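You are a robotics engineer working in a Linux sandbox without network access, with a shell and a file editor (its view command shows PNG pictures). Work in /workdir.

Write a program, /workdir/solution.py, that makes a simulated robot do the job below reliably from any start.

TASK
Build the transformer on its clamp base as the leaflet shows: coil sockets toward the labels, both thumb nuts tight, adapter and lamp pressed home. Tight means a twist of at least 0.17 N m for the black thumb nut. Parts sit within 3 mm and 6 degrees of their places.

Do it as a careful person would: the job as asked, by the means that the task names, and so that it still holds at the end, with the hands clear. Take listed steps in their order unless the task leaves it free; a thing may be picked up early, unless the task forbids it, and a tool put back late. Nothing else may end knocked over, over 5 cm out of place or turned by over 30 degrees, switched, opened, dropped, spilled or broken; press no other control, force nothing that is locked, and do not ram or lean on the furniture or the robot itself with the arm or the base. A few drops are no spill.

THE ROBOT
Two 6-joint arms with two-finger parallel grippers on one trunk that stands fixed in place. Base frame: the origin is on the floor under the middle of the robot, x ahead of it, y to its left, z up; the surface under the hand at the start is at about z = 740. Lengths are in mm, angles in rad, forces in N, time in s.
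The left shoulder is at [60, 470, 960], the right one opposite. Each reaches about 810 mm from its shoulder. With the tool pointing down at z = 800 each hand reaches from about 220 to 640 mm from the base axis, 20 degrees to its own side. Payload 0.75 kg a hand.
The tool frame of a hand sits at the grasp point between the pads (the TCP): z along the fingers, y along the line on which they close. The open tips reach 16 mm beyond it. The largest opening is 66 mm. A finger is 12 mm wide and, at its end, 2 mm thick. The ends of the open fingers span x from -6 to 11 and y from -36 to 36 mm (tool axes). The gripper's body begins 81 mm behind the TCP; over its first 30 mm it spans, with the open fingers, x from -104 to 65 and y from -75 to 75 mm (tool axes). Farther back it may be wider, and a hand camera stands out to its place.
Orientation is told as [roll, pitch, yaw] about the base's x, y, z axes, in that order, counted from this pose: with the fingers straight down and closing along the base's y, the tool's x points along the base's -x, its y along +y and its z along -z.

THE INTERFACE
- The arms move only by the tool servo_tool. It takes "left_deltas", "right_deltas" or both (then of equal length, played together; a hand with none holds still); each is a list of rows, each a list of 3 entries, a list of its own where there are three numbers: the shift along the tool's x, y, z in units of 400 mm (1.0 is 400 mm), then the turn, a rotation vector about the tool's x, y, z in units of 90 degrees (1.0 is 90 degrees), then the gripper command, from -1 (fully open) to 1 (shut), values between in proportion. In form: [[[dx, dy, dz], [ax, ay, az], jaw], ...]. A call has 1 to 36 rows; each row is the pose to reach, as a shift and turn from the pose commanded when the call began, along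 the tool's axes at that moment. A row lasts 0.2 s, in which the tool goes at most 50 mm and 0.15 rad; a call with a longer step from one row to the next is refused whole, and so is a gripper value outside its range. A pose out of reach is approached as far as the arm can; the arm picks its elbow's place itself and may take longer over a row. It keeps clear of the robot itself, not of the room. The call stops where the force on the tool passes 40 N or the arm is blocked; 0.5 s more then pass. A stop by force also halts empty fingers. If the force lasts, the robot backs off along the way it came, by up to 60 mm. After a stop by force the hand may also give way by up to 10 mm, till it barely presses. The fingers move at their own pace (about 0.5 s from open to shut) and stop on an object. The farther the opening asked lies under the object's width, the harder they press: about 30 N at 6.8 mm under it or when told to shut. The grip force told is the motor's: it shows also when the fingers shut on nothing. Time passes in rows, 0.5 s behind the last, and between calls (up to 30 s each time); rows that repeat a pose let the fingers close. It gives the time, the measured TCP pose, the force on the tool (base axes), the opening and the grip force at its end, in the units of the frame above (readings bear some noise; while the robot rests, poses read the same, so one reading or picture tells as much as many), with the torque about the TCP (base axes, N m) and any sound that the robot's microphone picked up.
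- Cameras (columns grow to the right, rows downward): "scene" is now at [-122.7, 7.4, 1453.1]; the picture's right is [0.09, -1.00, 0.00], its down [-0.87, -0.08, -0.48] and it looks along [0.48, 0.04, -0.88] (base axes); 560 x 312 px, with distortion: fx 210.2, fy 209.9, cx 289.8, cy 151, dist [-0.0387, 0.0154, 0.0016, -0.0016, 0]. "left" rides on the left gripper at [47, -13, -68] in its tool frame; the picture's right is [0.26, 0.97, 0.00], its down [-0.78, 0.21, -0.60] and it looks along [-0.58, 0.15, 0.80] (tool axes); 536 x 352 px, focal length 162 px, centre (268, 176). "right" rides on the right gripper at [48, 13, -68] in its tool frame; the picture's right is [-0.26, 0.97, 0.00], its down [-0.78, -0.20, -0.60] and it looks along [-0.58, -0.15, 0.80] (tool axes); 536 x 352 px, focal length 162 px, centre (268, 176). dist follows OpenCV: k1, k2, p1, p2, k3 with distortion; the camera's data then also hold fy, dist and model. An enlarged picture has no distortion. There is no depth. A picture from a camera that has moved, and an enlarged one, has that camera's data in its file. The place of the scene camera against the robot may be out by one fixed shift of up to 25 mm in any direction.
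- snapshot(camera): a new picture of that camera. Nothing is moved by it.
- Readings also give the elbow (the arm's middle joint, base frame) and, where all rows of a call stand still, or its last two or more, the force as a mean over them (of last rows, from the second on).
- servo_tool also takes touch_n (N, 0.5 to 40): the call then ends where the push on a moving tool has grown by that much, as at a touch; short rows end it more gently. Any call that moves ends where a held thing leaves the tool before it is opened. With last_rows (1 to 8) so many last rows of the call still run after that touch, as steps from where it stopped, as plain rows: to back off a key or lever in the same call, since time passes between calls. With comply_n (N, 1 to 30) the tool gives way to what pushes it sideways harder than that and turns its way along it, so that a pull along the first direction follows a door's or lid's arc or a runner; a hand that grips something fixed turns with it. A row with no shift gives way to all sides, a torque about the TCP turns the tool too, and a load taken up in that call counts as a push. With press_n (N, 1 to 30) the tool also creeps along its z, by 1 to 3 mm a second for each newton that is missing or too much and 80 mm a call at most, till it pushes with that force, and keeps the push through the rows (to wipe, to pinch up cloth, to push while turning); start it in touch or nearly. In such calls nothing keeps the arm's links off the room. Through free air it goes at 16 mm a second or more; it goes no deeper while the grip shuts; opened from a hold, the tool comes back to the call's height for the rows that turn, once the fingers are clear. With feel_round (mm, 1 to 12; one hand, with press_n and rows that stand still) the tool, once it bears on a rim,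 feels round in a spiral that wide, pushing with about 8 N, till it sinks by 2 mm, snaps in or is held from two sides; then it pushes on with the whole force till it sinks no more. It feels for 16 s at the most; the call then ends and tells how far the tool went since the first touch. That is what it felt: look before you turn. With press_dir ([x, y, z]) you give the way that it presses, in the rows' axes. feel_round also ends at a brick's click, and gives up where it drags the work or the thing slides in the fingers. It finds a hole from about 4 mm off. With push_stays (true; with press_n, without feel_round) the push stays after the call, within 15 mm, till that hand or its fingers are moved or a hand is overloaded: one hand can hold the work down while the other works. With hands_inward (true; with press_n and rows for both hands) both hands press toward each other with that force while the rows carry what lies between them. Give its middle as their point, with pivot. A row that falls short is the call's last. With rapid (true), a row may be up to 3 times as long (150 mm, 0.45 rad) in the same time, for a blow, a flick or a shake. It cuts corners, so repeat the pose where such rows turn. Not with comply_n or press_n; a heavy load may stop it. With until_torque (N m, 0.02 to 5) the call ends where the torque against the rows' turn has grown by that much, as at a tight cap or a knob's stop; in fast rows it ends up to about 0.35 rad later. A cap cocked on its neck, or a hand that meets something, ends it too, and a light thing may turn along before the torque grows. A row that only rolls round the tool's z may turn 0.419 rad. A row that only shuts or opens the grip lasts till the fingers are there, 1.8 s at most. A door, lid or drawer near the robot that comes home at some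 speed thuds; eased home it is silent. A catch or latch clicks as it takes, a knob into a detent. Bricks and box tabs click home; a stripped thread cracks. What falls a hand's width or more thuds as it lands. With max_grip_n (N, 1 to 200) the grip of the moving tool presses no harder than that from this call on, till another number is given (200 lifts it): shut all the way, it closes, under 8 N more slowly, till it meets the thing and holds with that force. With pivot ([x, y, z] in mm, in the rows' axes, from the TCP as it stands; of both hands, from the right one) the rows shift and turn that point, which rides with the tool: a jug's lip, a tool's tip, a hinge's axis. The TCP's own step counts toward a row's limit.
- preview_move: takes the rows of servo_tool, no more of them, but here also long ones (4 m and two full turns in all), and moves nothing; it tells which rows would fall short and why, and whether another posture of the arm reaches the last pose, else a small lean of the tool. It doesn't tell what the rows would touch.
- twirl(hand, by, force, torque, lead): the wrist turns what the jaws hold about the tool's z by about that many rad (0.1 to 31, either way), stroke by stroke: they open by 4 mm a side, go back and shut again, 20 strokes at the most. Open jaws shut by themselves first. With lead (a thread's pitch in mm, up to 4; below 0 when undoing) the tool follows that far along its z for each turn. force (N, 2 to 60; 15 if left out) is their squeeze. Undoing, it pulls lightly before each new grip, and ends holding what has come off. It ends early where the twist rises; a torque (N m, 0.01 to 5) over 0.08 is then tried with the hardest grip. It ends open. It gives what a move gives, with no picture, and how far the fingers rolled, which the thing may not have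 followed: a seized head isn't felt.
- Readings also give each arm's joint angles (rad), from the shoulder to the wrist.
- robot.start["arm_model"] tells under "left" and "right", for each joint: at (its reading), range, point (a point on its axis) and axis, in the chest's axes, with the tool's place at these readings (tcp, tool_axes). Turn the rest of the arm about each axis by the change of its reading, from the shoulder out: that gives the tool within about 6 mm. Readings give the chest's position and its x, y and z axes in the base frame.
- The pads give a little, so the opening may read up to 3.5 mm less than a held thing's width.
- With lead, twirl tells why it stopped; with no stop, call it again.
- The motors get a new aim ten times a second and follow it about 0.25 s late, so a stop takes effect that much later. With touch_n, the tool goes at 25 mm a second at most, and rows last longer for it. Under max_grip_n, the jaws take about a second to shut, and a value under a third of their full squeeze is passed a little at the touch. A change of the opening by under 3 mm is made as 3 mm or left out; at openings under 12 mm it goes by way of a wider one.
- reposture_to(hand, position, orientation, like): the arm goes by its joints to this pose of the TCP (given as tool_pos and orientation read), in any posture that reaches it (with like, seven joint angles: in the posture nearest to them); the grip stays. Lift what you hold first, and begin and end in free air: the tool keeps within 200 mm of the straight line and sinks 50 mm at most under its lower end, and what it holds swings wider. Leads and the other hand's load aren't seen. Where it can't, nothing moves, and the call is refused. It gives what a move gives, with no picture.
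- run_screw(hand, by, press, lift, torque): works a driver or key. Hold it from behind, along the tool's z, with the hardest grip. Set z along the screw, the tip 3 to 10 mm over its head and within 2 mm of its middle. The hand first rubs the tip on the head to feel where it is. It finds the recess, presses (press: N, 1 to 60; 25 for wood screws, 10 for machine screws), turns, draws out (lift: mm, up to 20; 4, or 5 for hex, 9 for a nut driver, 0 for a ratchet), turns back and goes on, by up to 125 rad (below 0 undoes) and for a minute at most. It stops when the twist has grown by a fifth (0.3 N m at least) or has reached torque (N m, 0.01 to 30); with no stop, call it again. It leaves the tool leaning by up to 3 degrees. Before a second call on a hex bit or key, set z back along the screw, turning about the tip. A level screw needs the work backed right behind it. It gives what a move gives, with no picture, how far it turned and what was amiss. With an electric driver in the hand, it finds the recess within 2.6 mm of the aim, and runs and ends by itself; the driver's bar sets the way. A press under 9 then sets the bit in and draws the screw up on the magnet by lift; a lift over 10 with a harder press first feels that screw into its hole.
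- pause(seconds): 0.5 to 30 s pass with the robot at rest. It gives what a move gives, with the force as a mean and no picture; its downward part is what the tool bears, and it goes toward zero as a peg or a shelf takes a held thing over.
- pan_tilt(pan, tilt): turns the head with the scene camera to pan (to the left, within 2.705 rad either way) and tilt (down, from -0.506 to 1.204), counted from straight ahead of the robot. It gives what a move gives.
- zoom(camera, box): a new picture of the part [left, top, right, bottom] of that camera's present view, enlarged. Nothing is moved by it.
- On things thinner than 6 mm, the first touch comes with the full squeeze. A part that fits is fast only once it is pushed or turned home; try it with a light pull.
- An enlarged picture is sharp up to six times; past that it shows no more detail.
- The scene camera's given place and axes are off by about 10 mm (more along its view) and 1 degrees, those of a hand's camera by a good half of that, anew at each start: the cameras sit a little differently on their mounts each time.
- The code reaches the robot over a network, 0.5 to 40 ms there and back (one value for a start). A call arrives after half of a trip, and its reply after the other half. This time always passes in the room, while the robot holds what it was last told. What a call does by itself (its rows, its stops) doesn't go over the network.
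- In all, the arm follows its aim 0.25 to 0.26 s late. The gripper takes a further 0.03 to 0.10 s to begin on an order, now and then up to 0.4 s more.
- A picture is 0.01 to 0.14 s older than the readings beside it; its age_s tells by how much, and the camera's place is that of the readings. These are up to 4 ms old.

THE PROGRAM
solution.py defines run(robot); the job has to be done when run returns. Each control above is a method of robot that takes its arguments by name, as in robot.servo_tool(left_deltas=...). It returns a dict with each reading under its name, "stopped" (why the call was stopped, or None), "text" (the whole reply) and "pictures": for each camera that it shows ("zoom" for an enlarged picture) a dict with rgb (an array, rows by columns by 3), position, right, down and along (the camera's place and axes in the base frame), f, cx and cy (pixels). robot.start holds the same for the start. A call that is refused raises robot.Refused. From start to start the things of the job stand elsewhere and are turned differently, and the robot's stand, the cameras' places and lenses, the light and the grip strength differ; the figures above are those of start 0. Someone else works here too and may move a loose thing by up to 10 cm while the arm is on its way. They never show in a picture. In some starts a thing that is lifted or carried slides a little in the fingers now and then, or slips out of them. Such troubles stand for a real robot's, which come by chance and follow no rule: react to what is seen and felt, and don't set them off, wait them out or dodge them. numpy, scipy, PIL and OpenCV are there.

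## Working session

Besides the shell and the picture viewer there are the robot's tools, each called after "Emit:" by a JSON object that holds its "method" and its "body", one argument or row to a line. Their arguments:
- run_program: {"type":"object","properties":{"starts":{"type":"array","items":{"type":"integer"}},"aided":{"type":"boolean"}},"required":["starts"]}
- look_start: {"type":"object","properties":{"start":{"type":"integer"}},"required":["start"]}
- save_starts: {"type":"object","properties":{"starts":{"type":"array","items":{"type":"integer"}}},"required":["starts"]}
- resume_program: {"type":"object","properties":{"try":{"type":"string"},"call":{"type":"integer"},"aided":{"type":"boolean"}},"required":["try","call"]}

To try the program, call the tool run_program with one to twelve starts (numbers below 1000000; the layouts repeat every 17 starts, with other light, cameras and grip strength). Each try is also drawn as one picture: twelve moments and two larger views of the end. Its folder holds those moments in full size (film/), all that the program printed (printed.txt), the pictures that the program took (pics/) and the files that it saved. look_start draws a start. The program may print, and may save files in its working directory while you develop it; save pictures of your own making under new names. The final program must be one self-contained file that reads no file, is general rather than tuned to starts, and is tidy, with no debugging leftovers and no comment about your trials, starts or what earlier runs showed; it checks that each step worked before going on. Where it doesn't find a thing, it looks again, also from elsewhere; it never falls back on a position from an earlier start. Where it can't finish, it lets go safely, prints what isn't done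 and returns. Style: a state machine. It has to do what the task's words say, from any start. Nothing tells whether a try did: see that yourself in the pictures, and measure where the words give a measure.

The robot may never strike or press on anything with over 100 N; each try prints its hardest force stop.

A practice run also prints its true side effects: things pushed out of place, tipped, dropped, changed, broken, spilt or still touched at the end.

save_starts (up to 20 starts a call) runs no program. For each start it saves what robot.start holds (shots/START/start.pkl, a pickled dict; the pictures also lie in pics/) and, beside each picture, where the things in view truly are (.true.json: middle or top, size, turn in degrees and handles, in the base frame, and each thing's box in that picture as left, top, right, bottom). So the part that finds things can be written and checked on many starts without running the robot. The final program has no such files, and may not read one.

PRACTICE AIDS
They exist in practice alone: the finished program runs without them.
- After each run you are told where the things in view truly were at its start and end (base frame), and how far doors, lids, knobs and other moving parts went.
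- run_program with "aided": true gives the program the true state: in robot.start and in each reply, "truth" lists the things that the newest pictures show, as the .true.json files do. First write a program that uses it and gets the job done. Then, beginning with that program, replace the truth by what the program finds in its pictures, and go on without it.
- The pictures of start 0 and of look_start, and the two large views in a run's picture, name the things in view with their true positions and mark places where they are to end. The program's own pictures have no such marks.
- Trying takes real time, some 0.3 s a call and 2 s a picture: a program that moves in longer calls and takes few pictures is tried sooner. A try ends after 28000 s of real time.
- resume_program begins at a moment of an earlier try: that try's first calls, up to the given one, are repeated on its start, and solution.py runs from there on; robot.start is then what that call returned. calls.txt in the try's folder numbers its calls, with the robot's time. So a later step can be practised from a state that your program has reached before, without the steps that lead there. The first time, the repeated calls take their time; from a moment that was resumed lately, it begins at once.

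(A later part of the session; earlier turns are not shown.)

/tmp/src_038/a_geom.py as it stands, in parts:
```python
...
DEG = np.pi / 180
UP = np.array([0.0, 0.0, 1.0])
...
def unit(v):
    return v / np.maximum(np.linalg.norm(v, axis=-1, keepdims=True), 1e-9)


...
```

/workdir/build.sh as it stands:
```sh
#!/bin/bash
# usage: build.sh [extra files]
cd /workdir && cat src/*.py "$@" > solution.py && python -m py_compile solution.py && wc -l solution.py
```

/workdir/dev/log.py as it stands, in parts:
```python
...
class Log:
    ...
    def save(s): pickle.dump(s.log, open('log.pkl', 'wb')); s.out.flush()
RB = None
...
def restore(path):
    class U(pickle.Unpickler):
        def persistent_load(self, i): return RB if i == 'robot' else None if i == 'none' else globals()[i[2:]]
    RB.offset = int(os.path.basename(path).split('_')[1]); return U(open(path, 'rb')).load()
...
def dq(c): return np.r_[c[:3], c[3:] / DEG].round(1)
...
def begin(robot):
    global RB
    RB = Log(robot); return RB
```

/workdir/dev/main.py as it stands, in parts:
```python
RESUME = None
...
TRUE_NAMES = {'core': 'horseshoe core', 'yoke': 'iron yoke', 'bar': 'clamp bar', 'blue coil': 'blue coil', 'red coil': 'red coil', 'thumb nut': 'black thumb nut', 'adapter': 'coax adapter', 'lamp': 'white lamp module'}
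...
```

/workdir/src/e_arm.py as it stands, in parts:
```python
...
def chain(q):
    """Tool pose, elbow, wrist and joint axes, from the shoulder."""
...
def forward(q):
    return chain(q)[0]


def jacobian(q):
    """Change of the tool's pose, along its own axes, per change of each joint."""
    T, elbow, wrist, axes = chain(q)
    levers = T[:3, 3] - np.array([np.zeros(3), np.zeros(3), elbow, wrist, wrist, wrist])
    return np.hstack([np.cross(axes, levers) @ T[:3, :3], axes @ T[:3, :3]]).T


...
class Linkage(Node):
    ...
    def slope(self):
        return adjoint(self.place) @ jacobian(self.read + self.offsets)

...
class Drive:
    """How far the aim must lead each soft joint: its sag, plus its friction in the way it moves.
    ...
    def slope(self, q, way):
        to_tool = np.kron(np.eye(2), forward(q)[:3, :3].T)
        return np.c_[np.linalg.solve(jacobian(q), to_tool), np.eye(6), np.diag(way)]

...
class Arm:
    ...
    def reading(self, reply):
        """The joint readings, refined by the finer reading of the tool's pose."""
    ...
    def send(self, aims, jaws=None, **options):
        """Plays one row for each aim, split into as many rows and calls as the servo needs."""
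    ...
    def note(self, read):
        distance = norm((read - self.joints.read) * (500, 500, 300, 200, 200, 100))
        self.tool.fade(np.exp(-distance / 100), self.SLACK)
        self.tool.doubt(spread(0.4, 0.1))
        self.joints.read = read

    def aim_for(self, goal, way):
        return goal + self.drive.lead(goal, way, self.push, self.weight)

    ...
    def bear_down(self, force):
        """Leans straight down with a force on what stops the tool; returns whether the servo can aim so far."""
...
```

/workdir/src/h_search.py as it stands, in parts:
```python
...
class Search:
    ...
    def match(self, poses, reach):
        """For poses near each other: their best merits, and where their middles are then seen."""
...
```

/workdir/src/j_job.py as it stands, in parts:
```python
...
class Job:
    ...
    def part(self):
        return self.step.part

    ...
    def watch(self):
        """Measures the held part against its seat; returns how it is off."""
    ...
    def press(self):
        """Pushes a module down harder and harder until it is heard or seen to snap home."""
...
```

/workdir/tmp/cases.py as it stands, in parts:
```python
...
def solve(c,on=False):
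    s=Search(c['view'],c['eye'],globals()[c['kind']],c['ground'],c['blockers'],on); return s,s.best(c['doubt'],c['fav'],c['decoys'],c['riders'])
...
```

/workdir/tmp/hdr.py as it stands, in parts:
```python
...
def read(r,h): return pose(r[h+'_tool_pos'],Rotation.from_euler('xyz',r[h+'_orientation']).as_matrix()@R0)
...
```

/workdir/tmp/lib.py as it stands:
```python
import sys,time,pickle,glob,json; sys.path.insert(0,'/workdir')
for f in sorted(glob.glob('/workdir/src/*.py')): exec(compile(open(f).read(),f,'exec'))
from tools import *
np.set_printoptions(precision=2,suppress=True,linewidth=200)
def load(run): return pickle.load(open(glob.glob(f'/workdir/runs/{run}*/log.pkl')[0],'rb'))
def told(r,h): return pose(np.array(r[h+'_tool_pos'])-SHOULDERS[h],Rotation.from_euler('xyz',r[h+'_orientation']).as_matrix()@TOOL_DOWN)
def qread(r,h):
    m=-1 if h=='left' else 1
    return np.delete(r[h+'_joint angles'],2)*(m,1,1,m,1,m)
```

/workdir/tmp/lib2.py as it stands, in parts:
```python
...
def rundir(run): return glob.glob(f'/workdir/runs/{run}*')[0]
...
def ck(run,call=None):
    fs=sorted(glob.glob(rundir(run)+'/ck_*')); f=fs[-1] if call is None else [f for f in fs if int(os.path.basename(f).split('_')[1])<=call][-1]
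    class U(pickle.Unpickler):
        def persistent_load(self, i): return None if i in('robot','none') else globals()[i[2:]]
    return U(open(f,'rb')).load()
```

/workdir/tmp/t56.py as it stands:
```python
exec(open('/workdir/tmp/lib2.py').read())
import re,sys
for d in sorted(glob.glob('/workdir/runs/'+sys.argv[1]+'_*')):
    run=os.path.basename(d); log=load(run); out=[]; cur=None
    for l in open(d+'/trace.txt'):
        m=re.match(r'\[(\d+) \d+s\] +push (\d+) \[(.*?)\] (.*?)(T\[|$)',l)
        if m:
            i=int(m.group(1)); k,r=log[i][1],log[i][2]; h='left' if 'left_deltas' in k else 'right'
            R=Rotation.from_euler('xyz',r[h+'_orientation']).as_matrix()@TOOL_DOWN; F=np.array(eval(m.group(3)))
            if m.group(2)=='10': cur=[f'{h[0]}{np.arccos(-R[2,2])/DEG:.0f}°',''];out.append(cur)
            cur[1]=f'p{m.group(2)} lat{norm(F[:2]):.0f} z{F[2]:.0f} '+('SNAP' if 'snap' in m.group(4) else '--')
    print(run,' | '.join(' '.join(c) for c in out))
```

```bash
cd /workdir; for r in 038_start55 038_start63 042_start66 042_start73 043_start77; do echo $r; grep "push \|off seat\|== press\|== release\|SETB" runs/$r/trace.txt | awk '/== press/{c++; on=1} /== release/{if(on&&c==1){print; exit}} on' | cut -c1-120; done; python tmp/t56.py 042; python tmp/t56.py 043
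```

```text
038_start55
[734 814s] == press (1634)
[736 816s]   push 10 [1.3, 1.3, 11.5] None T[0. 0. 5.] y180 t2
[738 816s]   off seat [-0.5  0.8  4.1  0.1  0.2 -0.2] F [1.3, 1.3, 11.5] T[0. 0. 5.] y180 t2
[740 817s]   push 16 [2.6, -0.2, 18.0] None T[0. 0. 5.] y180 t2
[742 817s]   off seat [-0.5  0.7  4.1  0.1  0.2 -0.2] F [2.6, -0.2, 18.0] T[0. 0. 5.] y181 t2
[744 819s]   push 22 [5.2, -7.0, 18.2] None T[ 0. -0.  4.] y180 t1
[746 819s]   off seat [-0.5  0.1  3.1  0.1  0.3 -0.3] F [5.2, -7.0, 18.2] T[ 0. -0.  2.] y180 t1
[748 821s]   push 28 [8.7, -11.1, 23.0] None T[-1. -2. -1.] y180 t2
[750 821s]   off seat [-1.1 -1.2 -2.8  1.   0.9 -0.4] F [8.7, -11.1, 23.0] T[-1. -2. -1.] y180 t3
[750 821s] == release (1661)
038_start63
[762 820s] == press (1591)
[764 822s]   push 10 [-1.4, 3.9, 13.6] None T[1. 0. 3.] y180 t1
[766 822s]   off seat [ 0.2  0.2  3.9 -0.2 -0.4 -0.4] F [-1.4, 3.9, 13.6] T[1. 0. 3.] y180 t1
[768 824s]   push 16 [2.1, -4.1, 18.8] None T[1. 0. 3.] y180 t1
[770 824s]   off seat [ 0.2  0.2  3.7 -0.3 -0.3 -0.5] F [2.1, -4.1, 18.8] T[1. 0. 3.] y180 t1
[772 825s]   push 22 [5.9, -7.5, 19.4] snap T[-1. -0. -1.] y180 t2
[772 825s] == release (1607)
042_start66
[869 982s] == press (1448)
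[871 984s]   push 10 [-2.0, 1.4, 15.4] None T[-1.  0.  3.] y180 t1
[873 984s]   off seat [-0.2 -0.2  4.3 -0.3 -0.2 -0.2] F [-2.0, 1.4, 15.4] T[-1.  0.  3.] y180 t1
[875 986s]   push 16 [3.9, -6.9, 19.4] None T[-1.  0.  2.] y180 t1
[877 986s]   off seat [-0.3 -0.1  3.6 -0.2 -0.3 -0.5] F [3.9, -6.9, 19.4] T[-1.  0.  2.] y180 t1
[879 988s]   push 22 [2.9, -4.1, 18.2] None T[-2. -0. -2.] y179 t2
[881 988s]   off seat [-1.  -1.  -0.6  0.6  0.2 -0.8] F [2.9, -4.1, 18.2] T[-2. -0. -2.] y179 t3
[881 988s] == release (1464)
042_start73
[637 723s] == press (1113)
[639 725s]   push 10 [-0.9, 1.6, 14.1] None T[-1.  0.  3.] y180 t1
[641 725s]   off seat [-0.3  0.3  4.2  0.2 -0.  -0.4] F [-0.9, 1.6, 14.1] T[-1.  0.  3.] y180 t1
[643 727s]   push 16 [-0.7, 0.7, 18.9] None T[-1.  0.  2.] y180 t1
[645 727s]   off seat [-0.4  0.   4.2  0.2 -0.1 -0.2] F [-0.7, 0.7, 18.9] T[-1.  0.  2.] y180 t1
[647 729s]   push 22 [4.2, -7.0, 20.4] None T[-1. -0. -1.] y180 t2
[649 729s]   off seat [-0.8 -0.4  0.1  0.7  0.3 -0.2] F [4.2, -7.0, 20.4] T[-1. -0. -1.] y180 t2
[649 729s] == release (1130)
043_start77
[771 875s] == press (1190)
[773 877s]   push 10 [1.3, -2.8, 13.1] None T[-1. -0.  3.] y179 t2
[775 877s]   off seat [-0.5  0.1  2.4  0.9 -0.2 -0. ] F [1.3, -2.8, 13.1] T[-1. -0.  3.] y179 t2
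[777 879s]   push 16 [4.9, -8.1, 15.9] None T[-1. -0.  2.] y179 t3
[779 879s]   off seat [-0.7  0.2  0.9  0.6 -0.4 -0.2] F [4.9, -8.1, 15.9] T[-2. -0. -0.] y179 t2
[781 881s]   push 22 [6.6, -9.7, 18.0] None T[-2. -2. -1.] y179 t3
[783 881s]   off seat [-1.2 -0.4 -2.1  0.4  0.2 -0.6] F [6.6, -9.7, 18.0] T[-2. -2. -1.] y179 t3
[783 881s] == release (1210)
042_start64 l37° p22 lat12 z18 SNAP | r37° p16 lat2 z13 SNAP
042_start65 r52° p22 lat12 z20 SNAP | r37° p22 lat13 z20 SNAP
042_start66 l37° p22 lat5 z18 -- | r43° p22 lat9 z21 SNAP
042_start67 r64° p22 lat15 z19 SNAP | r39° p22 lat7 z19 SNAP
042_start68 l54° p22 lat8 z19 SNAP | l54° p22 lat1 z21 SNAP
042_start69 r53° p22 lat15 z21 SNAP | r56° p22 lat12 z22 SNAP
042_start70 r44° p16 lat4 z19 SNAP | r54° p22 lat9 z20 SNAP
042_start71 r47° p16 lat12 z16 SNAP | r39° p28 lat11 z24 SNAP
042_start72 l46° p28 lat12 z22 SNAP | r37° p10 lat4 z23 -- | r37° p22 lat4 z20 SNAP
042_start73 l40° p22 lat8 z20 -- | r28° p28 lat4 z24 SNAP
042_start74 l37° p28 lat16 z22 SNAP | r34° p16 lat3 z17 SNAP
042_start78 l31° p22 lat7 z16 SNAP | l38° p22 lat9 z18 SNAP
043_start75 l42° p22 lat13 z18 SNAP | r37° p16 lat9 z16 SNAP
043_start76 l38° p22 lat4 z17 SNAP | r36° p22 lat3 z19 SNAP
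043_start77 l40° p22 lat12 z18 -- | r56° p22 lat13 z22 SNAP
043_start79 l39° p16 lat9 z15 SNAP | l69° p22 lat9 z20 SNAP
043_start80 l38° p22 lat13 z20 SNAP | r37° p28 lat3 z24 SNAP
043_start81 l36° p28 lat11 z22 SNAP | r37° p22 lat6 z20 SNAP
043_start82 r60° p16 lat2 z14 SNAP | r36° p16 lat9 z17 SNAP
043_start83 l35° p28 lat20 z19 -- | r50° p22 lat8 z20 SNAP
043_start84 r64° p22 lat9 z20 SNAP | r40° p22 lat20 z20 SNAP
043_start85 l37° p22 lat14 z18 SNAP | r38° p22 lat23 z20 SNAP
043_start86 r52° p22 lat14 z21 SNAP | r69° p28 lat9 z26 SNAP
043_start87 r42° p28 lat9 z27 SNAP | r55° p22 lat12 z21 SNAP
```

```bash
cd /workdir; ls runs/043_start83/ck*press* runs/042_start66/ck*press* runs/042_start73/ck*press* runs/043_start77/ck*press*; cat tmp/res.sh; cat dev/log.py | head -70; grep -h "push" runs/038_start63/trace.txt | cut -c1-100
```

```text
runs/042_start66/ck_0869_press.pkl
runs/042_start66/ck_0923_press.pkl
runs/042_start73/ck_0637_press.pkl
runs/042_start73/ck_0711_press.pkl
runs/043_start77/ck_0771_press.pkl
runs/043_start77/ck_0835_press.pkl
runs/043_start83/ck_0750_press.pkl
runs/043_start83/ck_0808_press.pkl
#!/bin/bash
# usage: res.sh RUN/ck_NNNN | none
cd /workdir; if [ "$1" = none ]; then v=None; else v="'$1'"; fi
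sed -i "s#^RESUME = .*#RESUME = $v#" dev/main.py; ./build.sh dev/log.py dev/main.py


# ---- dev only ----
import pickle, time, os, traceback, sys, glob
np.set_printoptions(precision=2, suppress=True, linewidth=200)
KIND_NAMES = {id(v): k for k, v in list(globals().items()) if isinstance(v, Kind)}
class Log:
    def __init__(s, robot):
        s.r = robot; s.start = robot.start; s.Refused = robot.Refused; s.log = [('start', {}, s.slim(robot.start), 0)]; s.tag = None
        s.truth = {}; s.clock = 0; s.take(robot.start); s.offset = 0; s.out = open('trace.txt', 'w'); s.t0 = time.time()
    def take(s, r):
        s.clock = r.get('clock', s.clock)
        if r.get('truth'):
            s.last_truth = r['truth']
            for n in {t['name'] for t in r['truth']}: s.truth[n] = [t for t in r['truth'] if t['name'] == n]
    def slim(s, r):
        r = dict(r); r['pictures'] = {c: {k: v for k, v in p.items() if k != 'rgb'} for c, p in r.get('pictures', {}).items()}; return r
    def __getattr__(s, n):
        if n in ('last_truth',): raise AttributeError(n)
        def f(**k):
            t = time.time(); r = getattr(s.r, n)(**k); s.log.append((n, dict(k, tag=s.tag), s.slim(r), time.time() - t)); s.take(r); return r
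        return f
    @property
    def calls(s): return len(s.log) - 1 + s.offset
    def save(s): pickle.dump(s.log, open('log.pkl', 'wb')); s.out.flush()
RB = None
def say(*a):
    print(f'[{RB.calls} {RB.clock:.0f}s]', *a, file=RB.out, flush=True)
def checkpoint(obj, name):
    class P(pickle.Pickler):
        def persistent_id(self, o):
            if o is RB: return 'robot'
            if isinstance(o, Kind): return 'g:' + KIND_NAMES[id(o)]
            if isinstance(o, type) and globals().get(o.__name__) is o: return 'g:' + o.__name__
            if isinstance(o, (View, Space)): return 'none'
    P(open(f'ck_{RB.calls:04d}_{name}.pkl', 'wb'), 2).dump(obj)
def restore(path):
    class U(pickle.Unpickler):
        def persistent_load(self, i): return RB if i == 'robot' else None if i == 'none' else globals()[i[2:]]
    RB.offset = int(os.path.basename(path).split('_')[1]); return U(open(path, 'rb')).load()
def pq(T): return np.r_[T[:3, 3], turn_of(T) / DEG].round(1)
def dq(c): return np.r_[c[:3], c[3:] / DEG].round(1)
def overlay(view, fits, name):
    im = np.clip(view.rgb, 0, 255).astype(np.uint8)[..., ::-1]
    k = 1.5 if im.shape[1] < 700 else 1
    im = cv2.resize(cv2.LUT(im, (255 * (np.arange(256) / 255) ** .8).astype(np.uint8)), None, fx=k, fy=k, interpolation=cv2.INTER_CUBIC)
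    for f in fits:
        if not hasattr(f, 'edge'): continue
        for p, w in zip(view.project(apply(f.T, f.edge.local)), f.weight):
            x, y = ((p + .5) * k - .5).round().astype(int)
            cv2.rectangle(im, (x, y), (x + 1, y + 1), (0, 255, 0) if w > .5 else (255, 0, 255), -1)
    cv2.putText(im, name, (4, 14), 0, 0.5, (0, 255, 255), 1)
    os.makedirs('fits', exist_ok=True); cv2.imwrite(f'fits/{name}.jpg', im, [cv2.IMWRITE_JPEG_QUALITY, 88])
def say_fit(s, camera, view, node, f, m):
    if not hasattr(view, 'fits'): view.fits = []; view.name = f'{RB.calls:04d}_{camera.name}'
    bl = [(next((KIND_NAMES[id(k)] for k in globals().values() if isinstance(k, Kind) and k.shape is sh), None) or ('HAND_BODY' if sh is HAND_BODY else 'LIMB' if sh is LIMB else 2 * float(sh.corners[0, 1] * -1 - .33)), T, m) for sh, T, m in f.blockers]
    if hasattr(node, 'kind') and view.size[0] < 700:
        os.makedirs('fits', exist_ok=True); pickle.dump(dict(call=RB.calls - RB.offset, cam=camera.name, gain=camera.gain, kind=KIND_NAMES[id(node.kind)], T=f.expected, cov=f.covariance, blockers=bl, found=f.T, support=f.support, held=isinstance(node.parent, Node) and not isinstance(node.parent, Thing)), open(f'fits/{view.name}_{len(view.fits)}.pkl', 'wb'))
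    view.fits.append(f); overlay(view, view.fits, view.name)
    c = f.change; R = node.place[:3, :3]
    ok = f.count >= 15 and f.support >= (0.3 if m < 30 else 0.5)
    say(f'   fit {camera.name[0]} {getattr(node, "name", "fingers")}', ('ok' if m < 30 else 'JUMP') if ok else 'NO' if f.in_plain_view else 'hid', f'n{f.count:.0f} s{f.support:.2f} v{f.visible:.2f} m{m:.0f}', dq(np.r_[R @ c[:3], R @ c[3:]]))
def begin(robot):
    global RB
    RB = Log(robot); return RB
[764 822s]   push 10 [-1.4, 3.9, 13.6] None T[1. 0. 3.] y180 t1
[768 824s]   push 16 [2.1, -4.1, 18.8] None T[1. 0. 3.] y180 t1
[772 825s]   push 22 [5.9, -7.5, 19.4] snap T[-1. -0. -1.] y180 t2
[841 909s]   push 10 [4.4, 12.5, 14.0] None T[ 0. -0.  3.] y180 t1
[845 911s]   push 16 [6.5, 14.2, 16.4] None T[ 1. -0.  2.] y180 t1
[849 913s]   push 22 [2.9, 4.5, 18.9] None T[ 2. -2. -2.] y180 t2
```

```bash
cd /workdir; cat > exp/press.py <<'E'
def tz(job):
    try:
        t=RB.truth[TRUE_NAMES[job.part.name]][0]; c=RB.truth[TRUE_NAMES[job.step.holder.name]][0]
        return t['centre'],t['foot_top_z'],t['tilt'],'coil',c['centre'],c['foot_top_z'],c['tilt']
    except KeyError: return ''
def run(robot):
    rb=begin(robot); job=restore(glob.glob('/workdir/runs/'+RESUME+'*')[0]); arm=job.arm
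    try:
        for push in (10,16,22,28,34,34,10,0,34):
            ok=arm.bear_down(push); h=arm.reply.get('heard'); F=arm.reply[arm.side+'_ft_force']
            off=job.watch(); print(push,ok,h,F,dq(off),*tz(job))
    except Setback as e: print('SETBACK',e,arm.reply.get('heard')); job.watch(); print(*tz(job))
    finally: rb.save()
E
sed -i "s#^RESUME = .*#RESUME = '043_start83/ck_0750'#" dev/main.py; ./build.sh dev/log.py dev/main.py exp/press.py
```

```text
2744 solution.py
```

Emit:
{"method": "resume_program", "body": {
  "try": "043_start83",
  "call": 750,
  "aided": true
}}

```text
start 83: the program ran to its end; ended at 857 s after 36 calls; force stops 0; side effects: tf adapter is still touched; picture: runs/044_start83/film.png
truly, at the start (base frame, mm): horseshoe core middle [620.0, 308.0, 750.0], turned 87.0 degrees; iron yoke middle [397.0, 285.0, 759.0], turned -73.0 degrees; clamp bar middle [522.0, 265.0, 764.0], turned -90.0 degrees; blue coil middle [411.0, -174.0, 771.0], turned -98.0 degrees; red coil middle [362.0, -91.0, 771.0], turned -82.0 degrees; black thumb nut middle [302.0, 156.0, 756.0], turned 57.0 degrees; black thumb nut middle [332.0, -260.0, 747.0], turned 123.0 degrees; coax adapter middle [431.0, -250.0, 754.0], turned -14.0 degrees; white lamp module middle [600.0, -170.0, 748.0], turned -3.0 degrees; clamp base middle [445.0, 70.0, 813.0], turned -90.0 degrees; transformer kit board middle [435.0, 70.0, 754.0], turned -90.0 degrees
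truly, at the end (base frame, mm): horseshoe core middle [443.0, 71.0, 798.0], turned 90.0 degrees; iron yoke middle [441.0, 71.0, 843.0], turned -90.0 degrees; clamp bar middle [444.0, 70.0, 858.0], turned 90.0 degrees; blue coil middle [431.0, 107.0, 805.0], turned -91.0 degrees; red coil middle [431.0, 36.0, 805.0], turned -90.0 degrees; black thumb nut middle [444.0, 153.0, 871.0], turned 32.0 degrees; black thumb nut middle [444.0, -11.0, 871.0], turned -87.0 degrees; coax adapter middle [405.0, 108.0, 814.0], turned 89.0 degrees; white lamp module middle [600.0, -170.0, 748.0], turned -3.0 degrees; clamp base middle [444.0, 71.0, 813.0], turned -90.0 degrees; transformer kit board middle [434.0, 71.0, 754.0], turned -90.0 degrees; transformer leaflet middle [752.0, 136.0, 873.0], turned -97.0 degrees
10 True None [5.0, -2.5, 13.6] [-0.6  1.4  5.2  0.4  0.2 -0.3] [408.0, 106.0, 821.0] [795.0, 847.0] 2 coil [431.0, 105.0, 805.0] [782.0, 828.0] 2
16 True None [6.0, -6.6, 16.3] [-0.6  0.9  4.7  0.2  0.3 -0.4] [408.0, 106.0, 821.0] [795.0, 847.0] 1 coil [431.0, 105.0, 805.0] [782.0, 828.0] 2
22 True None [10.1, -11.2, 17.0] [-1.2 -1.1  1.7  0.9  0.2 -0.7] [406.0, 107.0, 818.0] [792.0, 845.0] 4 coil [431.0, 106.0, 805.0] [782.0, 828.0] 2
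28 True None [11.0, -10.9, 18.8] [-1.4 -1.1  1.2  2.5  0.5 -0.7] [406.0, 107.0, 817.0] [791.0, 844.0] 4 coil [431.0, 106.0, 805.0] [782.0, 828.0] 2
34 True snap [12.5, -14.9, 24.9] [-1.7 -1.2 -1.3  2.8  0.8 -0.8] [405.0, 107.0, 815.0] [788.0, 841.0] 5 coil [431.0, 106.0, 805.0] [781.0, 828.0] 2
34 True None [10.7, -9.0, 24.4] [-1.8 -1.1 -1.3  3.3  0.9 -0.8] [405.0, 108.0, 815.0] [788.0, 841.0] 5 coil [430.0, 106.0, 805.0] [781.0, 828.0] 2
10 True None [2.2, -3.1, 8.3] [-1.6 -0.9 -1.4  3.7  1.2 -0.7] [405.0, 107.0, 815.0] [788.0, 841.0] 5 coil [431.0, 106.0, 805.0] [781.0, 828.0] 2
0 True None [-2.5, 5.9, -0.2] [-1.4 -0.8 -0.6  3.7  1.6 -0.4] [406.0, 107.0, 816.0] [789.0, 842.0] 4 coil [431.0, 107.0, 806.0] [782.0, 829.0] 2
34 True None [16.2, -17.7, 26.4] [-1.2 -1.1 -1.9  4.   1.7 -0.6] [405.0, 108.0, 814.0] [788.0, 841.0] 5 coil [431.0, 107.0, 805.0] [781.0, 829.0] 3
```

```bash
cd /workdir; grep -n "def ck" -A8 tmp/lib2.py; cat > tmp/t65.py <<'E'
exec(open('/workdir/tmp/lib2.py').read())
import sys,re
np.set_printoptions(precision=1,suppress=True,linewidth=200)
def show(run,call):
    job=ck(run,call); arm=job.arm; log=load(run); h=arm.side
    g=arm.goal; print(run,h,'q',g.round(2).tolist())
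    rad=unit(forward(g)[:3,3]*(1,1,0)); B=np.array([rad,np.cross(UP,rad),UP])
    for i in range(call-4,call+1):
        if log[i][0]=='servo_tool': r=log[i][2]
    print('  before: F',B@r[h+'_ft_force'],'goal-read',(g-arm.reading(r))*1000,'way',arm.way,'learned',arm.drive.slope(g,arm.way)@arm.drive.learned*1000)
    for l in open(rundir(run)+'/trace.txt'):
        m=re.match(r'\[(\d+) \d+s\] +push (\d+)',l)
        if m and call<int(m.group(1))<call+22:
            r=log[int(m.group(1))][2]; f=float(m.group(2))
            sinking=np.linalg.solve(jacobian(g),np.r_[-forward(g)[2,:3],0,0,0]); arm.push=-f*UP; way=np.tanh(sinking/0.0004)
            aim=arm.aim_for(g,way); q=arm.reading(r); arm.push=np.zeros(3); rest=arm.aim_for(g,np.zeros(6))-g
            tau=(aim-q-rest)*Drive.STIFFNESS
            J=np.kron(np.eye(2),forward(q)[:3,:3])@jacobian(q); J[:3]/=1000
            W=-np.linalg.solve(J.T,tau); Wr=np.r_[r[h+'_ft_force'],r[h+'_wrist_torque']]
            print('  p',f,'F',B@Wr[:3],'model',B@W[:3],'tau',-J.T@Wr,'model',tau,'moved',B@(forward(q)-forward(g))[:3,3],'goal-read',(g-q)*1000,r.get('heard') or '')
    print('  way',way)
for a in sys.argv[1:]:
    run,c=a.split(':'); show(run,int(c))
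E
python tmp/t65.py 043_start83:750 042_start66:869 042_start73:637 043_start82:710 2>&1 | cut -c1-250
```

```text
25:def ck(run,call=None):
26-    fs=sorted(glob.glob(rundir(run)+'/ck_*')); f=fs[-1] if call is None else [f for f in fs if int(os.path.basename(f).split('_')[1])<=call][-1]
27-    class U(pickle.Unpickler):
28-        def persistent_load(self, i): return None if i in('robot','none') else globals()[i[2:]]
29-    return U(open(f,'rb')).load()
043_start83 left q [-1.01, 0.51, 1.79, 0.85, 0.68, 1.47]
  before: F [-8.3  1.6  7.6] goal-read [ -1.3   7.6  -1.1 -10.6  -2.5   4.2] way [ 1.  1. -1. -1. -1.  1.] learned [-0.5  1.4  0.8 -1.8  1.2  1.7]
  p 10.0 F [ 5.  -0.1 14.4] model [-11.1   2.4  22. ] tau [-0.   7.6  5.9 -1.5  0.4  0. ] model [-0.2 10.4  3.4 -1.  -0.3  0. ] moved [0.5 1.7 1.4] goal-read [-2.3  2.2 -0.9 -8.2 -0.3  3.2] 
  p 16.0 F [10.8 -0.8 18.8] model [-13.4   3.7  27.4] tau [ 0.3 10.5  9.3 -2.4  1.1 -0. ] model [-0.3 13.3  4.6 -1.4  0.1 -0.1] moved [0.2 1.4 0.5] goal-read [-2.8  1.9 -3.2 -6.9  4.2 -2.3] 
  p 22.0 F [12.9 -0.7 18. ] model [-21.    5.9  32.1] tau [ 0.4 10.5  9.9 -2.6  1.5 -0.1] model [-0.2 16.3  4.8 -1.6  0.8 -0. ] moved [-1.3  0.4 -1.5] goal-read [-2.5  2.3 -9.7 -3.7 11.6  1.9] 
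  p 28.0 F [19.7  0.  18.8] model [-19.3   6.6  35. ] tau [-0.1 11.9 12.6 -3.   2.4  0. ] model [-0.4 17.9  6.3 -2.   1.2 -0.1] moved [-2.   0.5 -4.3] goal-read [ -3.8  -2.5 -11.1  -2.1  16.1  -2.4] 
  way [-0.   1.   0.7  1.  -1.  -1. ]
042_start66 left q [-1.02, 0.52, 1.79, 0.92, 0.69, 1.41]
  before: F [-10.3  -0.3   7.5] goal-read [ 1.3  6.9 -2.4  1.4 -2.3 -4.1] way [ 1.  1. -1.  1. -1. -1.] learned [-1.2 -0.1  2.4  0.5 -1.4 -0. ]
  p 10.0 F [-2.4 -0.5 15.4] model [-16.8   3.2  21.6] tau [ 0.3  7.3  3.7 -0.9 -0.4  0. ] model [ 0.1 10.7  2.4 -1.  -0.1  0.1] moved [-0.4 -0.5  0.4] goal-read [ 1.3  3.1 -5.3 -6.8  4.  10.2] 
  p 16.0 F [ 7.7 -1.9 19.4] model [-20.4   4.7  26.2] tau [ 0.7 10.5  8.4 -2.   0.6  0.1] model [ 0.1 13.6  3.5 -1.6  0.3  0.2] moved [-0.5 -0.3 -0.2] goal-read [  0.5   3.   -8.  -10.9   8.2  11.1] 
  p 22.0 F [ 5.  -0.7 18.2] model [-20.3   5.2  28. ] tau [ 0.6  9.8  7.2 -2.1  0.6 -0.2] model [ 0.1 14.8  4.4 -2.1  0.5  0.1] moved [-2.3 -0.8 -4.4] goal-read [  1.4  -3.4 -11.9 -11.   11.7   8.1] 
  way [ 0.   1.   0.7  1.  -1.  -1. ]
042_start73 left q [-1.1, 0.37, 2.08, 1.16, 0.64, 1.09]
  before: F [-3.4 -2.8  9.5] goal-read [-0.2  6.  -1.2  1.8 -2.9 -1. ] way [ 1.  1.  1.  1. -1. -1.] learned [ 3.2  0.2  1.7  0.4 -4.8  1.6]
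  p 10.0 F [-1.8  0.4 14.1] model [-12.4   3.9  21.6] tau [-0.3  5.9  3.1 -1.  -1.3  0.1] model [-0.   9.2  2.3 -1.  -0.4  0. ] moved [-0.4 -0.1  0.1] goal-read [-0.2  2.4 -5.  -8.4  4.6  3.8] 
  p 16.0 F [-1.  -0.1 18.9] model [-11.5   3.9  28.7] tau [-0.   7.9  4.5 -1.5 -1.4 -0.1] model [-0.1 11.7  3.9 -1.2 -0.5 -0. ] moved [-0.7 -0.2 -0.3] goal-read [-1.   2.4 -4.8 -3.2  6.2  0.7] 
  p 22.0 F [ 8.  -1.5 20.4] model [-7.5  3.9 29.6] tau [ 0.5  9.6  8.3 -2.2 -0.5 -0. ] model [-0.2 12.3  5.2 -1.5 -0.4 -0.1] moved [-1.7 -0.2 -4. ] goal-read [-2.1 -5.  -5.5 -0.9 10.6 -1.2] 
  way [ 0.   1.   0.6  1.  -1.  -1. ]
043_start82 right q [1.22, 0.85, 1.4, -1.32, 1.01, -1.06]
  before: F [-1.9  2.1  6.3] goal-read [-1.   5.5  5.4 -4.8 -9.1 12.8] way [-1.  1.  1. -1. -1.  1.] learned [-1.3 -2.9 -0.4  4.1  0.1 -4.5]
  p 10.0 F [-3.7 -1.2 12. ] model [-12.6  -2.5  21.4] tau [ 0.8  6.1  2.3  1.3 -1.8  0.1] model [ 0.  10.3  2.7  1.  -1.4  0.1] moved [-0.2 -0.3 -0.7] goal-read [ 0.  -2.6  3.6 -4.4 -3.7  0.4] 
  p 16.0 F [ 1.6 -0.8 14.4] model [-5.  -1.8 22.7] tau [ 0.6  8.3  4.6  2.3 -1.5 -0. ] model [ 0.2 11.7  4.8  1.5 -1.1  0.1] moved [-0.2 -0.4 -5.5] goal-read [  2.2 -10.    5.4  -8.4   4.9   0.6] snap
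  way [ 0.   1.  -0.8 -1.  -0.8  1. ]
```

```bash
cd /workdir; cat > tmp/t66.py <<'E'
exec(open('/workdir/tmp/lib2.py').read())
import sys,re
np.set_printoptions(precision=2,suppress=True,linewidth=200)
D=[]
for d in sorted(glob.glob('/workdir/runs/04[23]_*')):
  run=os.path.basename(d); log=load(run); tr=open(d+'/trace.txt').read().split('\n')
  for f in sorted(glob.glob(d+'/ck_*_press.pkl')):
    call=int(os.path.basename(f).split('_')[1]); job=ck(run,call); arm=job.arm; h=arm.side; g=arm.goal
    def tau_of(r):
        q=arm.reading(r); J=np.kron(np.eye(2),forward(q)[:3,:3])@jacobian(q); J[:3]/=1000
        return q,-J.T@np.r_[r[h+'_ft_force'],r[h+'_wrist_torque']],np.array(r[h+'_ft_force'])
    for i in range(call-4,call+1):
        if log[i][0]=='servo_tool': r=log[i][2]
    seq=[(0,arm.aim,*tau_of(r),False)]
    for l in tr:
        m=re.match(r'\[(\d+) \d+s\] +push (\d+)',l)
        if m and call<int(m.group(1))<call+22 and float(m.group(2))>seq[-1][0]:
            r=log[int(m.group(1))][2]; f=float(m.group(2))
            sinking=np.linalg.solve(jacobian(g),np.r_[-forward(g)[2,:3],0,0,0]); arm.push=-f*UP; way=np.tanh(sinking/0.0004)
            seq.append((f,arm.aim_for(g,way),*tau_of(r),'snap' in str(r.get('heard'))))
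    D.append((run,h,g,arm.way.copy(),way,seq))
pickle.dump(D,open('/workdir/tmp/press.pkl','wb'))
X=np.array([b[1]-a[1]-(b[2]-a[2]) for *_,s in D for a,b in zip(s,s[1:])]); Y=np.array([b[3]-a[3] for *_,s in D for a,b in zip(s,s[1:])])
A=np.array([b[1]-a[1] for *_,s in D for a,b in zip(s,s[1:])])
for j in range(6):
    k=(A[:,j]@Y[:,j])/(A[:,j]@X[:,j]); print(j,'K',round(k),'ols',round(X[:,j]@Y[:,j]/(X[:,j]@X[:,j])),'res',np.std(Y[:,j]-k*X[:,j]).round(2),'rms',np.sqrt(np.mean(Y[:,j]**2)).round(2))
print(np.linalg.lstsq(X[:,[1,2,4]],Y[:,[1,2,4]],rcond=None)[0].T)
E
python tmp/t66.py
```

```text
0 K 197 ols 12 res 1.27 rms 1.24
1 K 279 ols 271 res 1.62 rms 3.68
2 K 412 ols 356 res 2.64 rms 4.29
3 K 71 ols 69 res 0.44 rms 1.19
4 K -329 ols 156 res 2.56 rms 1.81
5 K 24 ols 6 res 0.14 rms 0.09
[[173.56 141.92  39.12]
 [ 82.73 248.67 150.31]
 [-18.79 109.12 126.65]]
```

```bash
cd /workdir; sed -i "s#^RESUME = .*#RESUME = '042_start66/ck_0869'#" dev/main.py; sed -i 's/(10,16,22,28,34,34,10,0,34)/(10,16,22,22,28,34,0)/' exp/press.py; ./build.sh dev/log.py dev/main.py exp/press.py
```

```text
2744 solution.py
```

Emit:
{"method": "resume_program", "body": {
  "try": "042_start66",
  "call": 869,
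  "aided": true
}}

```text
start 66: the program ran to its end; ended at 996 s after 28 calls; force stops 0; side effects: tf adapter is still touched; picture: runs/045_start66/film.png
truly, at the start (base frame, mm): horseshoe core middle [620.0, 308.0, 750.0], turned 87.0 degrees; iron yoke middle [397.0, 285.0, 759.0], turned -73.0 degrees; clamp bar middle [522.0, 265.0, 764.0], turned -90.0 degrees; blue coil middle [411.0, -174.0, 771.0], turned -98.0 degrees; red coil middle [362.0, -92.0, 771.0], turned -82.0 degrees; black thumb nut middle [302.0, 156.0, 756.0], turned 57.0 degrees; black thumb nut middle [332.0, -260.0, 747.0], turned 123.0 degrees; coax adapter middle [431.0, -250.0, 754.0], turned -14.0 degrees; white lamp module middle [600.0, -170.0, 748.0], turned -3.0 degrees; clamp base middle [445.0, 70.0, 813.0], turned -90.0 degrees; transformer kit board middle [435.0, 70.0, 754.0], turned -90.0 degrees; transformer leaflet middle [752.0, 136.0, 873.0], turned -97.0 degrees
truly, at the end (base frame, mm): horseshoe core middle [444.0, 70.0, 798.0], turned 90.0 degrees; iron yoke middle [443.0, 70.0, 843.0], turned 90.0 degrees; clamp bar middle [445.0, 70.0, 858.0], turned 90.0 degrees; blue coil middle [432.0, 106.0, 805.0], turned -90.0 degrees; red coil middle [432.0, 36.0, 805.0], turned -90.0 degrees; black thumb nut middle [445.0, 152.0, 871.0], turned 20.0 degrees; black thumb nut middle [444.0, -12.0, 871.0], turned -83.0 degrees; white lamp module middle [600.0, -170.0, 748.0], turned -3.0 degrees; clamp base middle [445.0, 70.0, 813.0], turned -90.0 degrees; transformer kit board middle [435.0, 70.0, 754.0], turned -90.0 degrees; transformer leaflet middle [752.0, 136.0, 873.0], turned -97.0 degrees
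10 True None [-3.2, 3.2, 14.2] [-0.2 -0.2  4.1 -0.3 -0.1 -0.4] [409.0, 105.0, 819.0] [793.0, 844.0] 1 coil [433.0, 105.0, 805.0] [782.0, 828.0] 2
16 True None [2.3, -4.2, 20.3] [-0.3 -0.1  3.8 -0.3 -0.1 -0.5] [409.0, 105.0, 819.0] [793.0, 844.0] 1 coil [433.0, 105.0, 805.0] [782.0, 828.0] 2
22 True snap [4.7, -8.5, 19.6] [-1.2 -1.1 -0.6  0.7  0.4 -0.8] [408.0, 106.0, 814.0] [788.0, 840.0] 2 coil [432.0, 106.0, 805.0] [781.0, 829.0] 3
22 True None [3.6, -8.0, 20.1] [-1.1 -1.  -0.9  1.2  0.5 -0.8] [407.0, 106.0, 814.0] [788.0, 840.0] 3 coil [432.0, 106.0, 805.0] [781.0, 829.0] 3
28 True None [5.5, -6.3, 23.9] [-0.9 -1.3 -1.1  1.5  0.5 -0.7] [407.0, 106.0, 814.0] [788.0, 840.0] 3 coil [432.0, 106.0, 805.0] [781.0, 829.0] 3
34 True None [5.2, -6.7, 27.8] [-1.  -1.2 -0.9  1.7  0.4 -0.7] [407.0, 106.0, 814.0] [788.0, 840.0] 4 coil [431.0, 106.0, 805.0] [781.0, 829.0] 3
0 True None [-6.0, 6.1, 0.8] [-0.9 -1.2 -0.4  2.   0.6 -0.7] [407.0, 106.0, 815.0] [788.0, 841.0] 4 coil [432.0, 106.0, 805.0] [781.0, 829.0] 3
```

```bash
cd /workdir; cat > exp/press2.py <<'E'
def tz(job):
    try:
        t=RB.truth[TRUE_NAMES[job.part.name]][0]; c=RB.truth[TRUE_NAMES[job.step.holder.name]][0]
        return t['centre'],t['foot_top_z'],t['tilt'],'coil',c['centre'],c['foot_top_z'],c['tilt']
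    except KeyError: return ''
def run(robot):
    rb=begin(robot); job=restore(glob.glob('/workdir/runs/'+RESUME+'*')[0]); arm=job.arm
    sinking = np.linalg.solve(jacobian(arm.goal), np.r_[-forward(arm.goal)[2, :3], 0, 0, 0])
    arm.push, arm.way = -22 * UP, np.tanh(sinking / 0.0004); arm.aim = arm.aim_for(arm.goal, arm.way)
    try:
        for push in (22,28,34,38):
            ok=arm.bear_down(push); h=arm.reply.get('heard'); F=arm.reply[arm.side+'_ft_force']
            off=job.watch(); print(push,ok,h,F,dq(off),*tz(job))
    except Setback as e: print('SETBACK',e,arm.reply.get('heard')); job.watch(); print(*tz(job))
    finally: rb.save()
E
./build.sh dev/log.py dev/main.py exp/press2.py
```

```text
2746 solution.py
```

Emit:
{"method": "resume_program", "body": {
  "try": "042_start66",
  "call": 881,
  "aided": true
}}

```text
start 66: the program ran to its end; ended at 996 s after 16 calls; force stops 0; side effects: tf adapter is still touched; picture: runs/046_start66/film.png
truly, at the start (base frame, mm): horseshoe core middle [620.0, 308.0, 750.0], turned 87.0 degrees; iron yoke middle [397.0, 285.0, 759.0], turned -73.0 degrees; clamp bar middle [522.0, 265.0, 764.0], turned -90.0 degrees; blue coil middle [411.0, -174.0, 771.0], turned -98.0 degrees; red coil middle [362.0, -92.0, 771.0], turned -82.0 degrees; black thumb nut middle [302.0, 156.0, 756.0], turned 57.0 degrees; black thumb nut middle [332.0, -260.0, 747.0], turned 123.0 degrees; coax adapter middle [431.0, -250.0, 754.0], turned -14.0 degrees; white lamp module middle [600.0, -170.0, 748.0], turned -3.0 degrees; clamp base middle [445.0, 70.0, 813.0], turned -90.0 degrees; transformer kit board middle [435.0, 70.0, 754.0], turned -90.0 degrees; transformer leaflet middle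 [752.0, 136.0, 873.0], turned -97.0 degrees
truly, at the end (base frame, mm): horseshoe core middle [444.0, 70.0, 798.0], turned 90.0 degrees; iron yoke middle [443.0, 70.0, 843.0], turned 90.0 degrees; clamp bar middle [445.0, 70.0, 858.0], turned 90.0 degrees; blue coil middle [431.0, 106.0, 805.0], turned -91.0 degrees; red coil middle [431.0, 36.0, 805.0], turned -90.0 degrees; black thumb nut middle [445.0, 152.0, 871.0], turned 20.0 degrees; black thumb nut middle [444.0, -12.0, 871.0], turned -83.0 degrees; coax adapter middle [406.0, 107.0, 814.0], turned 89.0 degrees; white lamp module middle [600.0, -170.0, 748.0], turned -3.0 degrees; clamp base middle [445.0, 70.0, 813.0], turned -90.0 degrees; transformer kit board middle [435.0, 70.0, 754.0], turned -90.0 degrees; transformer leaflet middle [752.0, 136.0, 873.0], turned -97.0 degrees
22 True None [3.5, -4.2, 19.7] [-1.  -1.3 -0.7  0.8  0.3 -0.6] [407.0, 106.0, 814.0] [788.0, 840.0] 3 coil [432.0, 105.0, 805.0] [781.0, 829.0] 3
28 True None [4.9, -9.6, 25.9] [-0.9 -1.3 -1.1  1.5  0.5 -1. ] [407.0, 106.0, 814.0] [788.0, 840.0] 4 coil [432.0, 106.0, 805.0] [781.0, 829.0] 3
34 True None [7.8, -11.2, 29.7] [-0.9 -1.2 -0.7  1.8  0.3 -0.6] [407.0, 106.0, 814.0] [788.0, 840.0] 4 coil [431.0, 106.0, 805.0] [781.0, 829.0] 3
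38 True None [6.9, -6.5, 28.2] [-1.  -1.4 -1.2  2.1  0.3 -0.8] [406.0, 107.0, 814.0] [788.0, 840.0] 4 coil [431.0, 106.0, 805.0] [781.0, 829.0] 4
```

```bash
cd /workdir; cat > tmp/t67.py <<'E'
exec(open('/workdir/tmp/lib2.py').read())
D=pickle.load(open('/workdir/tmp/press.pkl','rb')); np.set_printoptions(precision=1,suppress=True,linewidth=200)
rows=[]
for run,h,g,w0,w,seq in D:
    T=forward(g); rad=unit(chain(g)[2]*(1,1,0)); B=np.array([rad,np.cross(UP,rad)*(1 if h=='left' else -1),UP])
    rows.append((h,w[2],f"{run[9:]} {h[0]} lean{np.arccos(-T[2,2])/DEG:.0f} way{w[[2,3,4]].round(1)} "+' '.join(f"{s[0]:.0f}:{(B@s[4])[0]:.0f},{(B@s[4])[1]:.0f},{(B@s[4])[2]:.0f}" for s in seq)+f" mv{B@(forward(seq[-1][2])-forward(seq[0][2]))[:3,3]}"+(' S' if seq[-1][5] else '')))
for r in sorted(rows): print(r[2])
E
python tmp/t67.py | cut -c1-150
```

```text
79 l lean69 way[-0.9  1.   0. ] 0:-5,-0,6 10:-6,2,13 16:8,1,16 22:8,2,20 mv[ -2.2   0.2 -11.8] S
68 l lean55 way[-0.4  1.  -0.6] 0:-10,0,7 10:5,-1,13 16:2,1,19 22:8,1,19 mv[-1.7 -0.2 -6.8] S
68 l lean54 way[-0.4  1.  -0.9] 0:-13,-1,10 10:-9,0,14 16:7,0,19 22:-1,1,21 mv[-1.9  0.1 -9.9] S
72 l lean46 way[ 0.2  1.  -1. ] 0:-1,-0,5 10:-1,0,13 16:8,0,16 22:7,2,20 28:11,3,22 mv[-2.4 -0.6 -7.6] S
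75 l lean42 way[ 0.4  1.  -1. ] 0:0,-1,6 10:7,-1,12 16:9,1,16 22:13,-0,18 mv[-2.2 -1.  -8. ] S
81 l lean36 way[ 0.5  1.  -1. ] 0:-11,-2,11 10:4,-1,14 16:8,0,20 22:10,1,23 28:11,3,22 mv[ -2.8  -0.1 -10.1] S
79 l lean39 way[ 0.6  1.  -1. ] 0:-12,-4,7 10:-0,-1,15 16:9,2,15 mv[-1.6  0.3 -6.1] S
80 l lean38 way[ 0.6  1.  -1. ] 0:-3,0,6 10:3,1,13 16:2,3,17 22:13,3,20 mv[-2.4 -0.4 -6.6] S
77 l lean40 way[ 0.6  1.  -1. ] 0:-3,-1,11 10:3,-0,13 16:9,0,16 22:12,1,18 mv[ -2.2   0.3 -10.3]
64 l lean37 way[ 0.6  1.  -1. ] 0:-16,-3,10 10:6,-2,12 16:8,-0,18 22:12,1,18 mv[-2.8 -0.1 -9.9] S
78 l lean39 way[ 0.6  1.  -1. ] 0:-2,-1,10 10:4,1,13 16:10,-0,18 22:9,2,18 mv[ -3.   -0.5 -11.8] S
73 l lean40 way[ 0.6  1.  -1. ] 0:-3,-4,10 10:-2,-0,14 16:-1,-0,19 22:8,1,20 mv[-1.4 -1.  -6.2]
66 l lean36 way[ 0.7  1.  -1. ] 0:-10,-2,8 10:-2,-1,15 16:8,-0,19 22:5,0,18 mv[-1.8 -0.8 -7. ]
74 l lean36 way[ 0.7  1.  -1. ] 0:-10,-1,9 10:11,1,15 16:3,2,18 22:6,2,17 28:15,4,22 mv[ -4.   -1.5 -10.8] S
85 l lean36 way[ 0.7  1.  -1. ] 0:-9,-1,7 10:8,1,14 16:9,1,19 22:14,3,18 mv[ -3.4  -1.3 -11. ] S
76 l lean38 way[ 0.7  1.  -1. ] 0:-4,1,8 10:-1,0,13 16:9,0,19 22:1,3,17 mv[-2.9 -0.3 -6.6] S
83 l lean34 way[ 0.7  1.  -1. ] 0:-8,-0,8 10:5,1,14 16:11,1,19 22:13,2,18 28:19,4,19 mv[-2.7 -1.7 -8.4]
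78 l lean31 way[ 0.8  1.  -1. ] 0:-2,-1,7 10:3,-1,13 16:11,-1,18 22:7,2,16 mv[-2.5 -0.6 -7.1] S
67 r lean64 way[-1.  -0.9 -0.8] 0:-12,-3,8 10:13,0,10 16:13,0,16 22:15,0,19 mv[ -1.9   0.5 -12.7] S
84 r lean64 way[-1.  -0.9 -0.8] 0:-6,-3,7 10:-4,-1,12 16:11,-1,16 22:9,1,20 mv[ -1.9  -0.6 -12.8] S
86 r lean69 way[-1.  -1.  -0.1] 0:-15,-1,9 10:-5,-3,14 16:5,-0,18 22:5,0,23 28:9,1,26 mv[ -1.9  -0.7 -11. ] S
82 r lean60 way[-0.8 -1.  -0.8] 0:-1,-3,6 10:-4,0,12 16:1,1,14 mv[ -0.9   0.1 -10.2] S
69 r lean53 way[-0.5 -1.  -1. ] 0:-16,-2,9 10:2,2,12 16:5,2,16 22:15,1,21 mv[ -1.9  -0.9 -10.1] S
86 r lean52 way[-0.5 -0.9 -1. ] 0:-7,-5,9 10:7,-1,12 16:20,-1,18 22:14,0,21 mv[ -3.2  -0.2 -11.9] S
77 r lean56 way[-0.5 -1.  -0.9] 0:-21,-2,10 10:6,-0,13 16:12,-0,18 22:13,2,22 mv[ -2.   -0.7 -11.3] S
87 r lean55 way[-0.5 -1.  -0.9] 0:-19,-1,9 10:-2,-0,14 16:6,0,20 22:11,2,21 mv[ -2.4  -0.3 -10.2] S
69 r lean56 way[-0.5 -1.  -0.9] 0:-16,-1,8 10:-8,0,13 16:-1,2,16 22:12,-1,22 mv[ -1.7   0.6 -11.6] S
70 r lean53 way[-0.5 -1.  -0.9] 0:-13,-2,11 10:4,-2,13 16:1,-1,20 22:9,0,20 mv[ -3.1   0.1 -12.7] S
83 r lean50 way[-0.4 -1.  -1. ] 0:-20,-1,9 10:-13,0,14 16:-3,1,18 22:8,2,20 mv[ -2.3  -0.5 -10.9] S
65 r lean52 way[-0.3 -1.  -1. ] 0:-17,-2,10 10:-0,-1,12 16:8,-1,16 22:12,-0,20 mv[-1.3 -0.1 -9.7] S
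66 r lean43 way[ 0.3 -1.  -1. ] 0:-20,-2,9 10:-5,-1,14 16:10,-1,18 22:9,1,21 mv[ -2.6  -0.1 -13. ] S
71 r lean47 way[ 0.3 -1.  -1. ] 0:-20,-3,10 10:5,-0,14 16:12,1,16 mv[ -2.4   0.2 -11.2] S
70 r lean44 way[ 0.5 -0.9 -1. ] 0:-10,-2,10 10:2,-1,14 16:4,0,19 mv[-0.5  0.5 -9. ] S
87 r lean42 way[ 0.6 -0.9 -1. ] 0:1,-2,9 10:17,-1,17 16:3,-1,21 22:6,-0,25 28:-9,2,27 mv[-2.6  0.2 -7.3] S
71 r lean39 way[ 0.6 -1.  -1. ] 0:-11,-4,8 10:6,-1,13 16:10,1,18 22:7,0,19 28:11,1,24 mv[ -2.9  -1.3 -10.8] S
84 r lean39 way[ 0.6 -1.  -1. ] 0:1,-3,7 10:8,0,12 16:13,2,16 22:20,1,20 mv[ -3.   -1.3 -11.1] S
67 r lean39 way[ 0.7 -1.  -1. ] 0:-1,-2,9 10:9,-0,13 16:8,1,17 22:7,2,19 mv[ -2.8  -0.3 -13. ] S
82 r lean36 way[ 0.7 -1.  -1. ] 0:-4,-4,8 10:-0,-1,13 16:9,-1,17 mv[-1.1  0.3 -6.4] S
65 r lean37 way[ 0.7 -1.  -1. ] 0:-6,-3,8 10:-4,1,14 16:10,0,18 22:13,0,20 mv[-1.9  0.2 -6.7] S
72 r lean37 way[ 0.7 -1.  -1. ] 0:-24,-1,8 10:4,0,13 16:3,1,17 22:4,2,20 mv[ -2.8  -0.1 -11.1] S
75 r lean37 way[ 0.7 -1.  -1. ] 0:-24,-1,8 10:8,-1,14 16:9,1,16 mv[ -2.6   0.2 -11.2] S
72 r lean37 way[ 0.7 -1.  -1. ] 0:-29,-3,11 10:-2,-3,23 mv[ 0.2  0.3 -0.2]
85 r lean38 way[ 0.8 -1.  -1. ] 0:-22,-1,6 10:9,-0,15 16:9,0,19 22:23,1,20 mv[ -3.2  -0.7 -11. ] S
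80 r lean37 way[ 0.8 -1.  -1. ] 0:3,-2,8 10:4,-0,13 16:-12,1,18 22:18,-1,24 28:3,0,24 mv[ -2.6  -0.9 -11.3] S
64 r lean37 way[ 0.8 -1.  -1. ] 0:-21,-3,6 10:3,-0,13 16:-2,2,13 mv[ -2.7  -0.  -10.8] S
81 r lean37 way[ 0.8 -0.9 -1. ] 0:-2,-1,8 10:10,1,14 16:15,1,18 22:6,1,20 mv[ -2.3  -0.4 -10.6] S
76 r lean35 way[ 0.8 -1.  -1. ] 0:-4,-1,8 10:1,-0,14 16:10,0,18 22:-1,2,19 mv[ -2.5  -0.2 -11.3] S
74 r lean34 way[ 0.8 -1.  -1. ] 0:-3,-1,9 10:5,1,12 16:3,1,17 mv[ -2.5   0.2 -11. ] S
73 r lean28 way[ 1.  -0.7 -1. ] 0:9,-0,7 10:0,-0,12 16:-12,2,15 22:22,1,24 28:4,1,24 mv[-1.9 -1.5 -7.9] S
```

```bash
cd /workdir; sed -i "s#^RESUME = .*#RESUME = '043_start83/ck_0750'#" dev/main.py; cat > exp/press3.py <<'E'
def tz(job):
    try:
        t=RB.truth[TRUE_NAMES[job.part.name]][0]; c=RB.truth[TRUE_NAMES[job.step.holder.name]][0]
        return t['centre'],t['foot_top_z'],t['tilt'],'coil',c['centre'],c['foot_top_z'],c['tilt']
    except KeyError: return ''
def bear(self,force,c):
        sinking = np.linalg.solve(jacobian(self.goal), np.r_[-forward(self.goal)[2, :3], 0, 0, 0])
        out=unit(forward(self.goal)[:3,3]*(1,1,0))
        self.push, self.way = force * (c*out-UP), np.tanh(sinking / 0.0004)
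        aim = self.aim_for(self.goal, self.way)
        self.note(self.send([aim] * 6))
def run(robot):
    rb=begin(robot); job=restore(glob.glob('/workdir/runs/'+RESUME+'*')[0]); arm=job.arm
    try:
        for push in (10,16,22,28,34):
            bear(arm,push,0.5); h=arm.reply.get('heard'); F=arm.reply[arm.side+'_ft_force']
            off=job.watch(); print(push,h,F,dq(off),*tz(job))
            if h: break
    except Setback as e: print('SETBACK',e,arm.reply.get('heard')); job.watch(); print(*tz(job))
    finally: rb.save()
E
./build.sh dev/log.py dev/main.py exp/press3.py
```

```text
2751 solution.py
```

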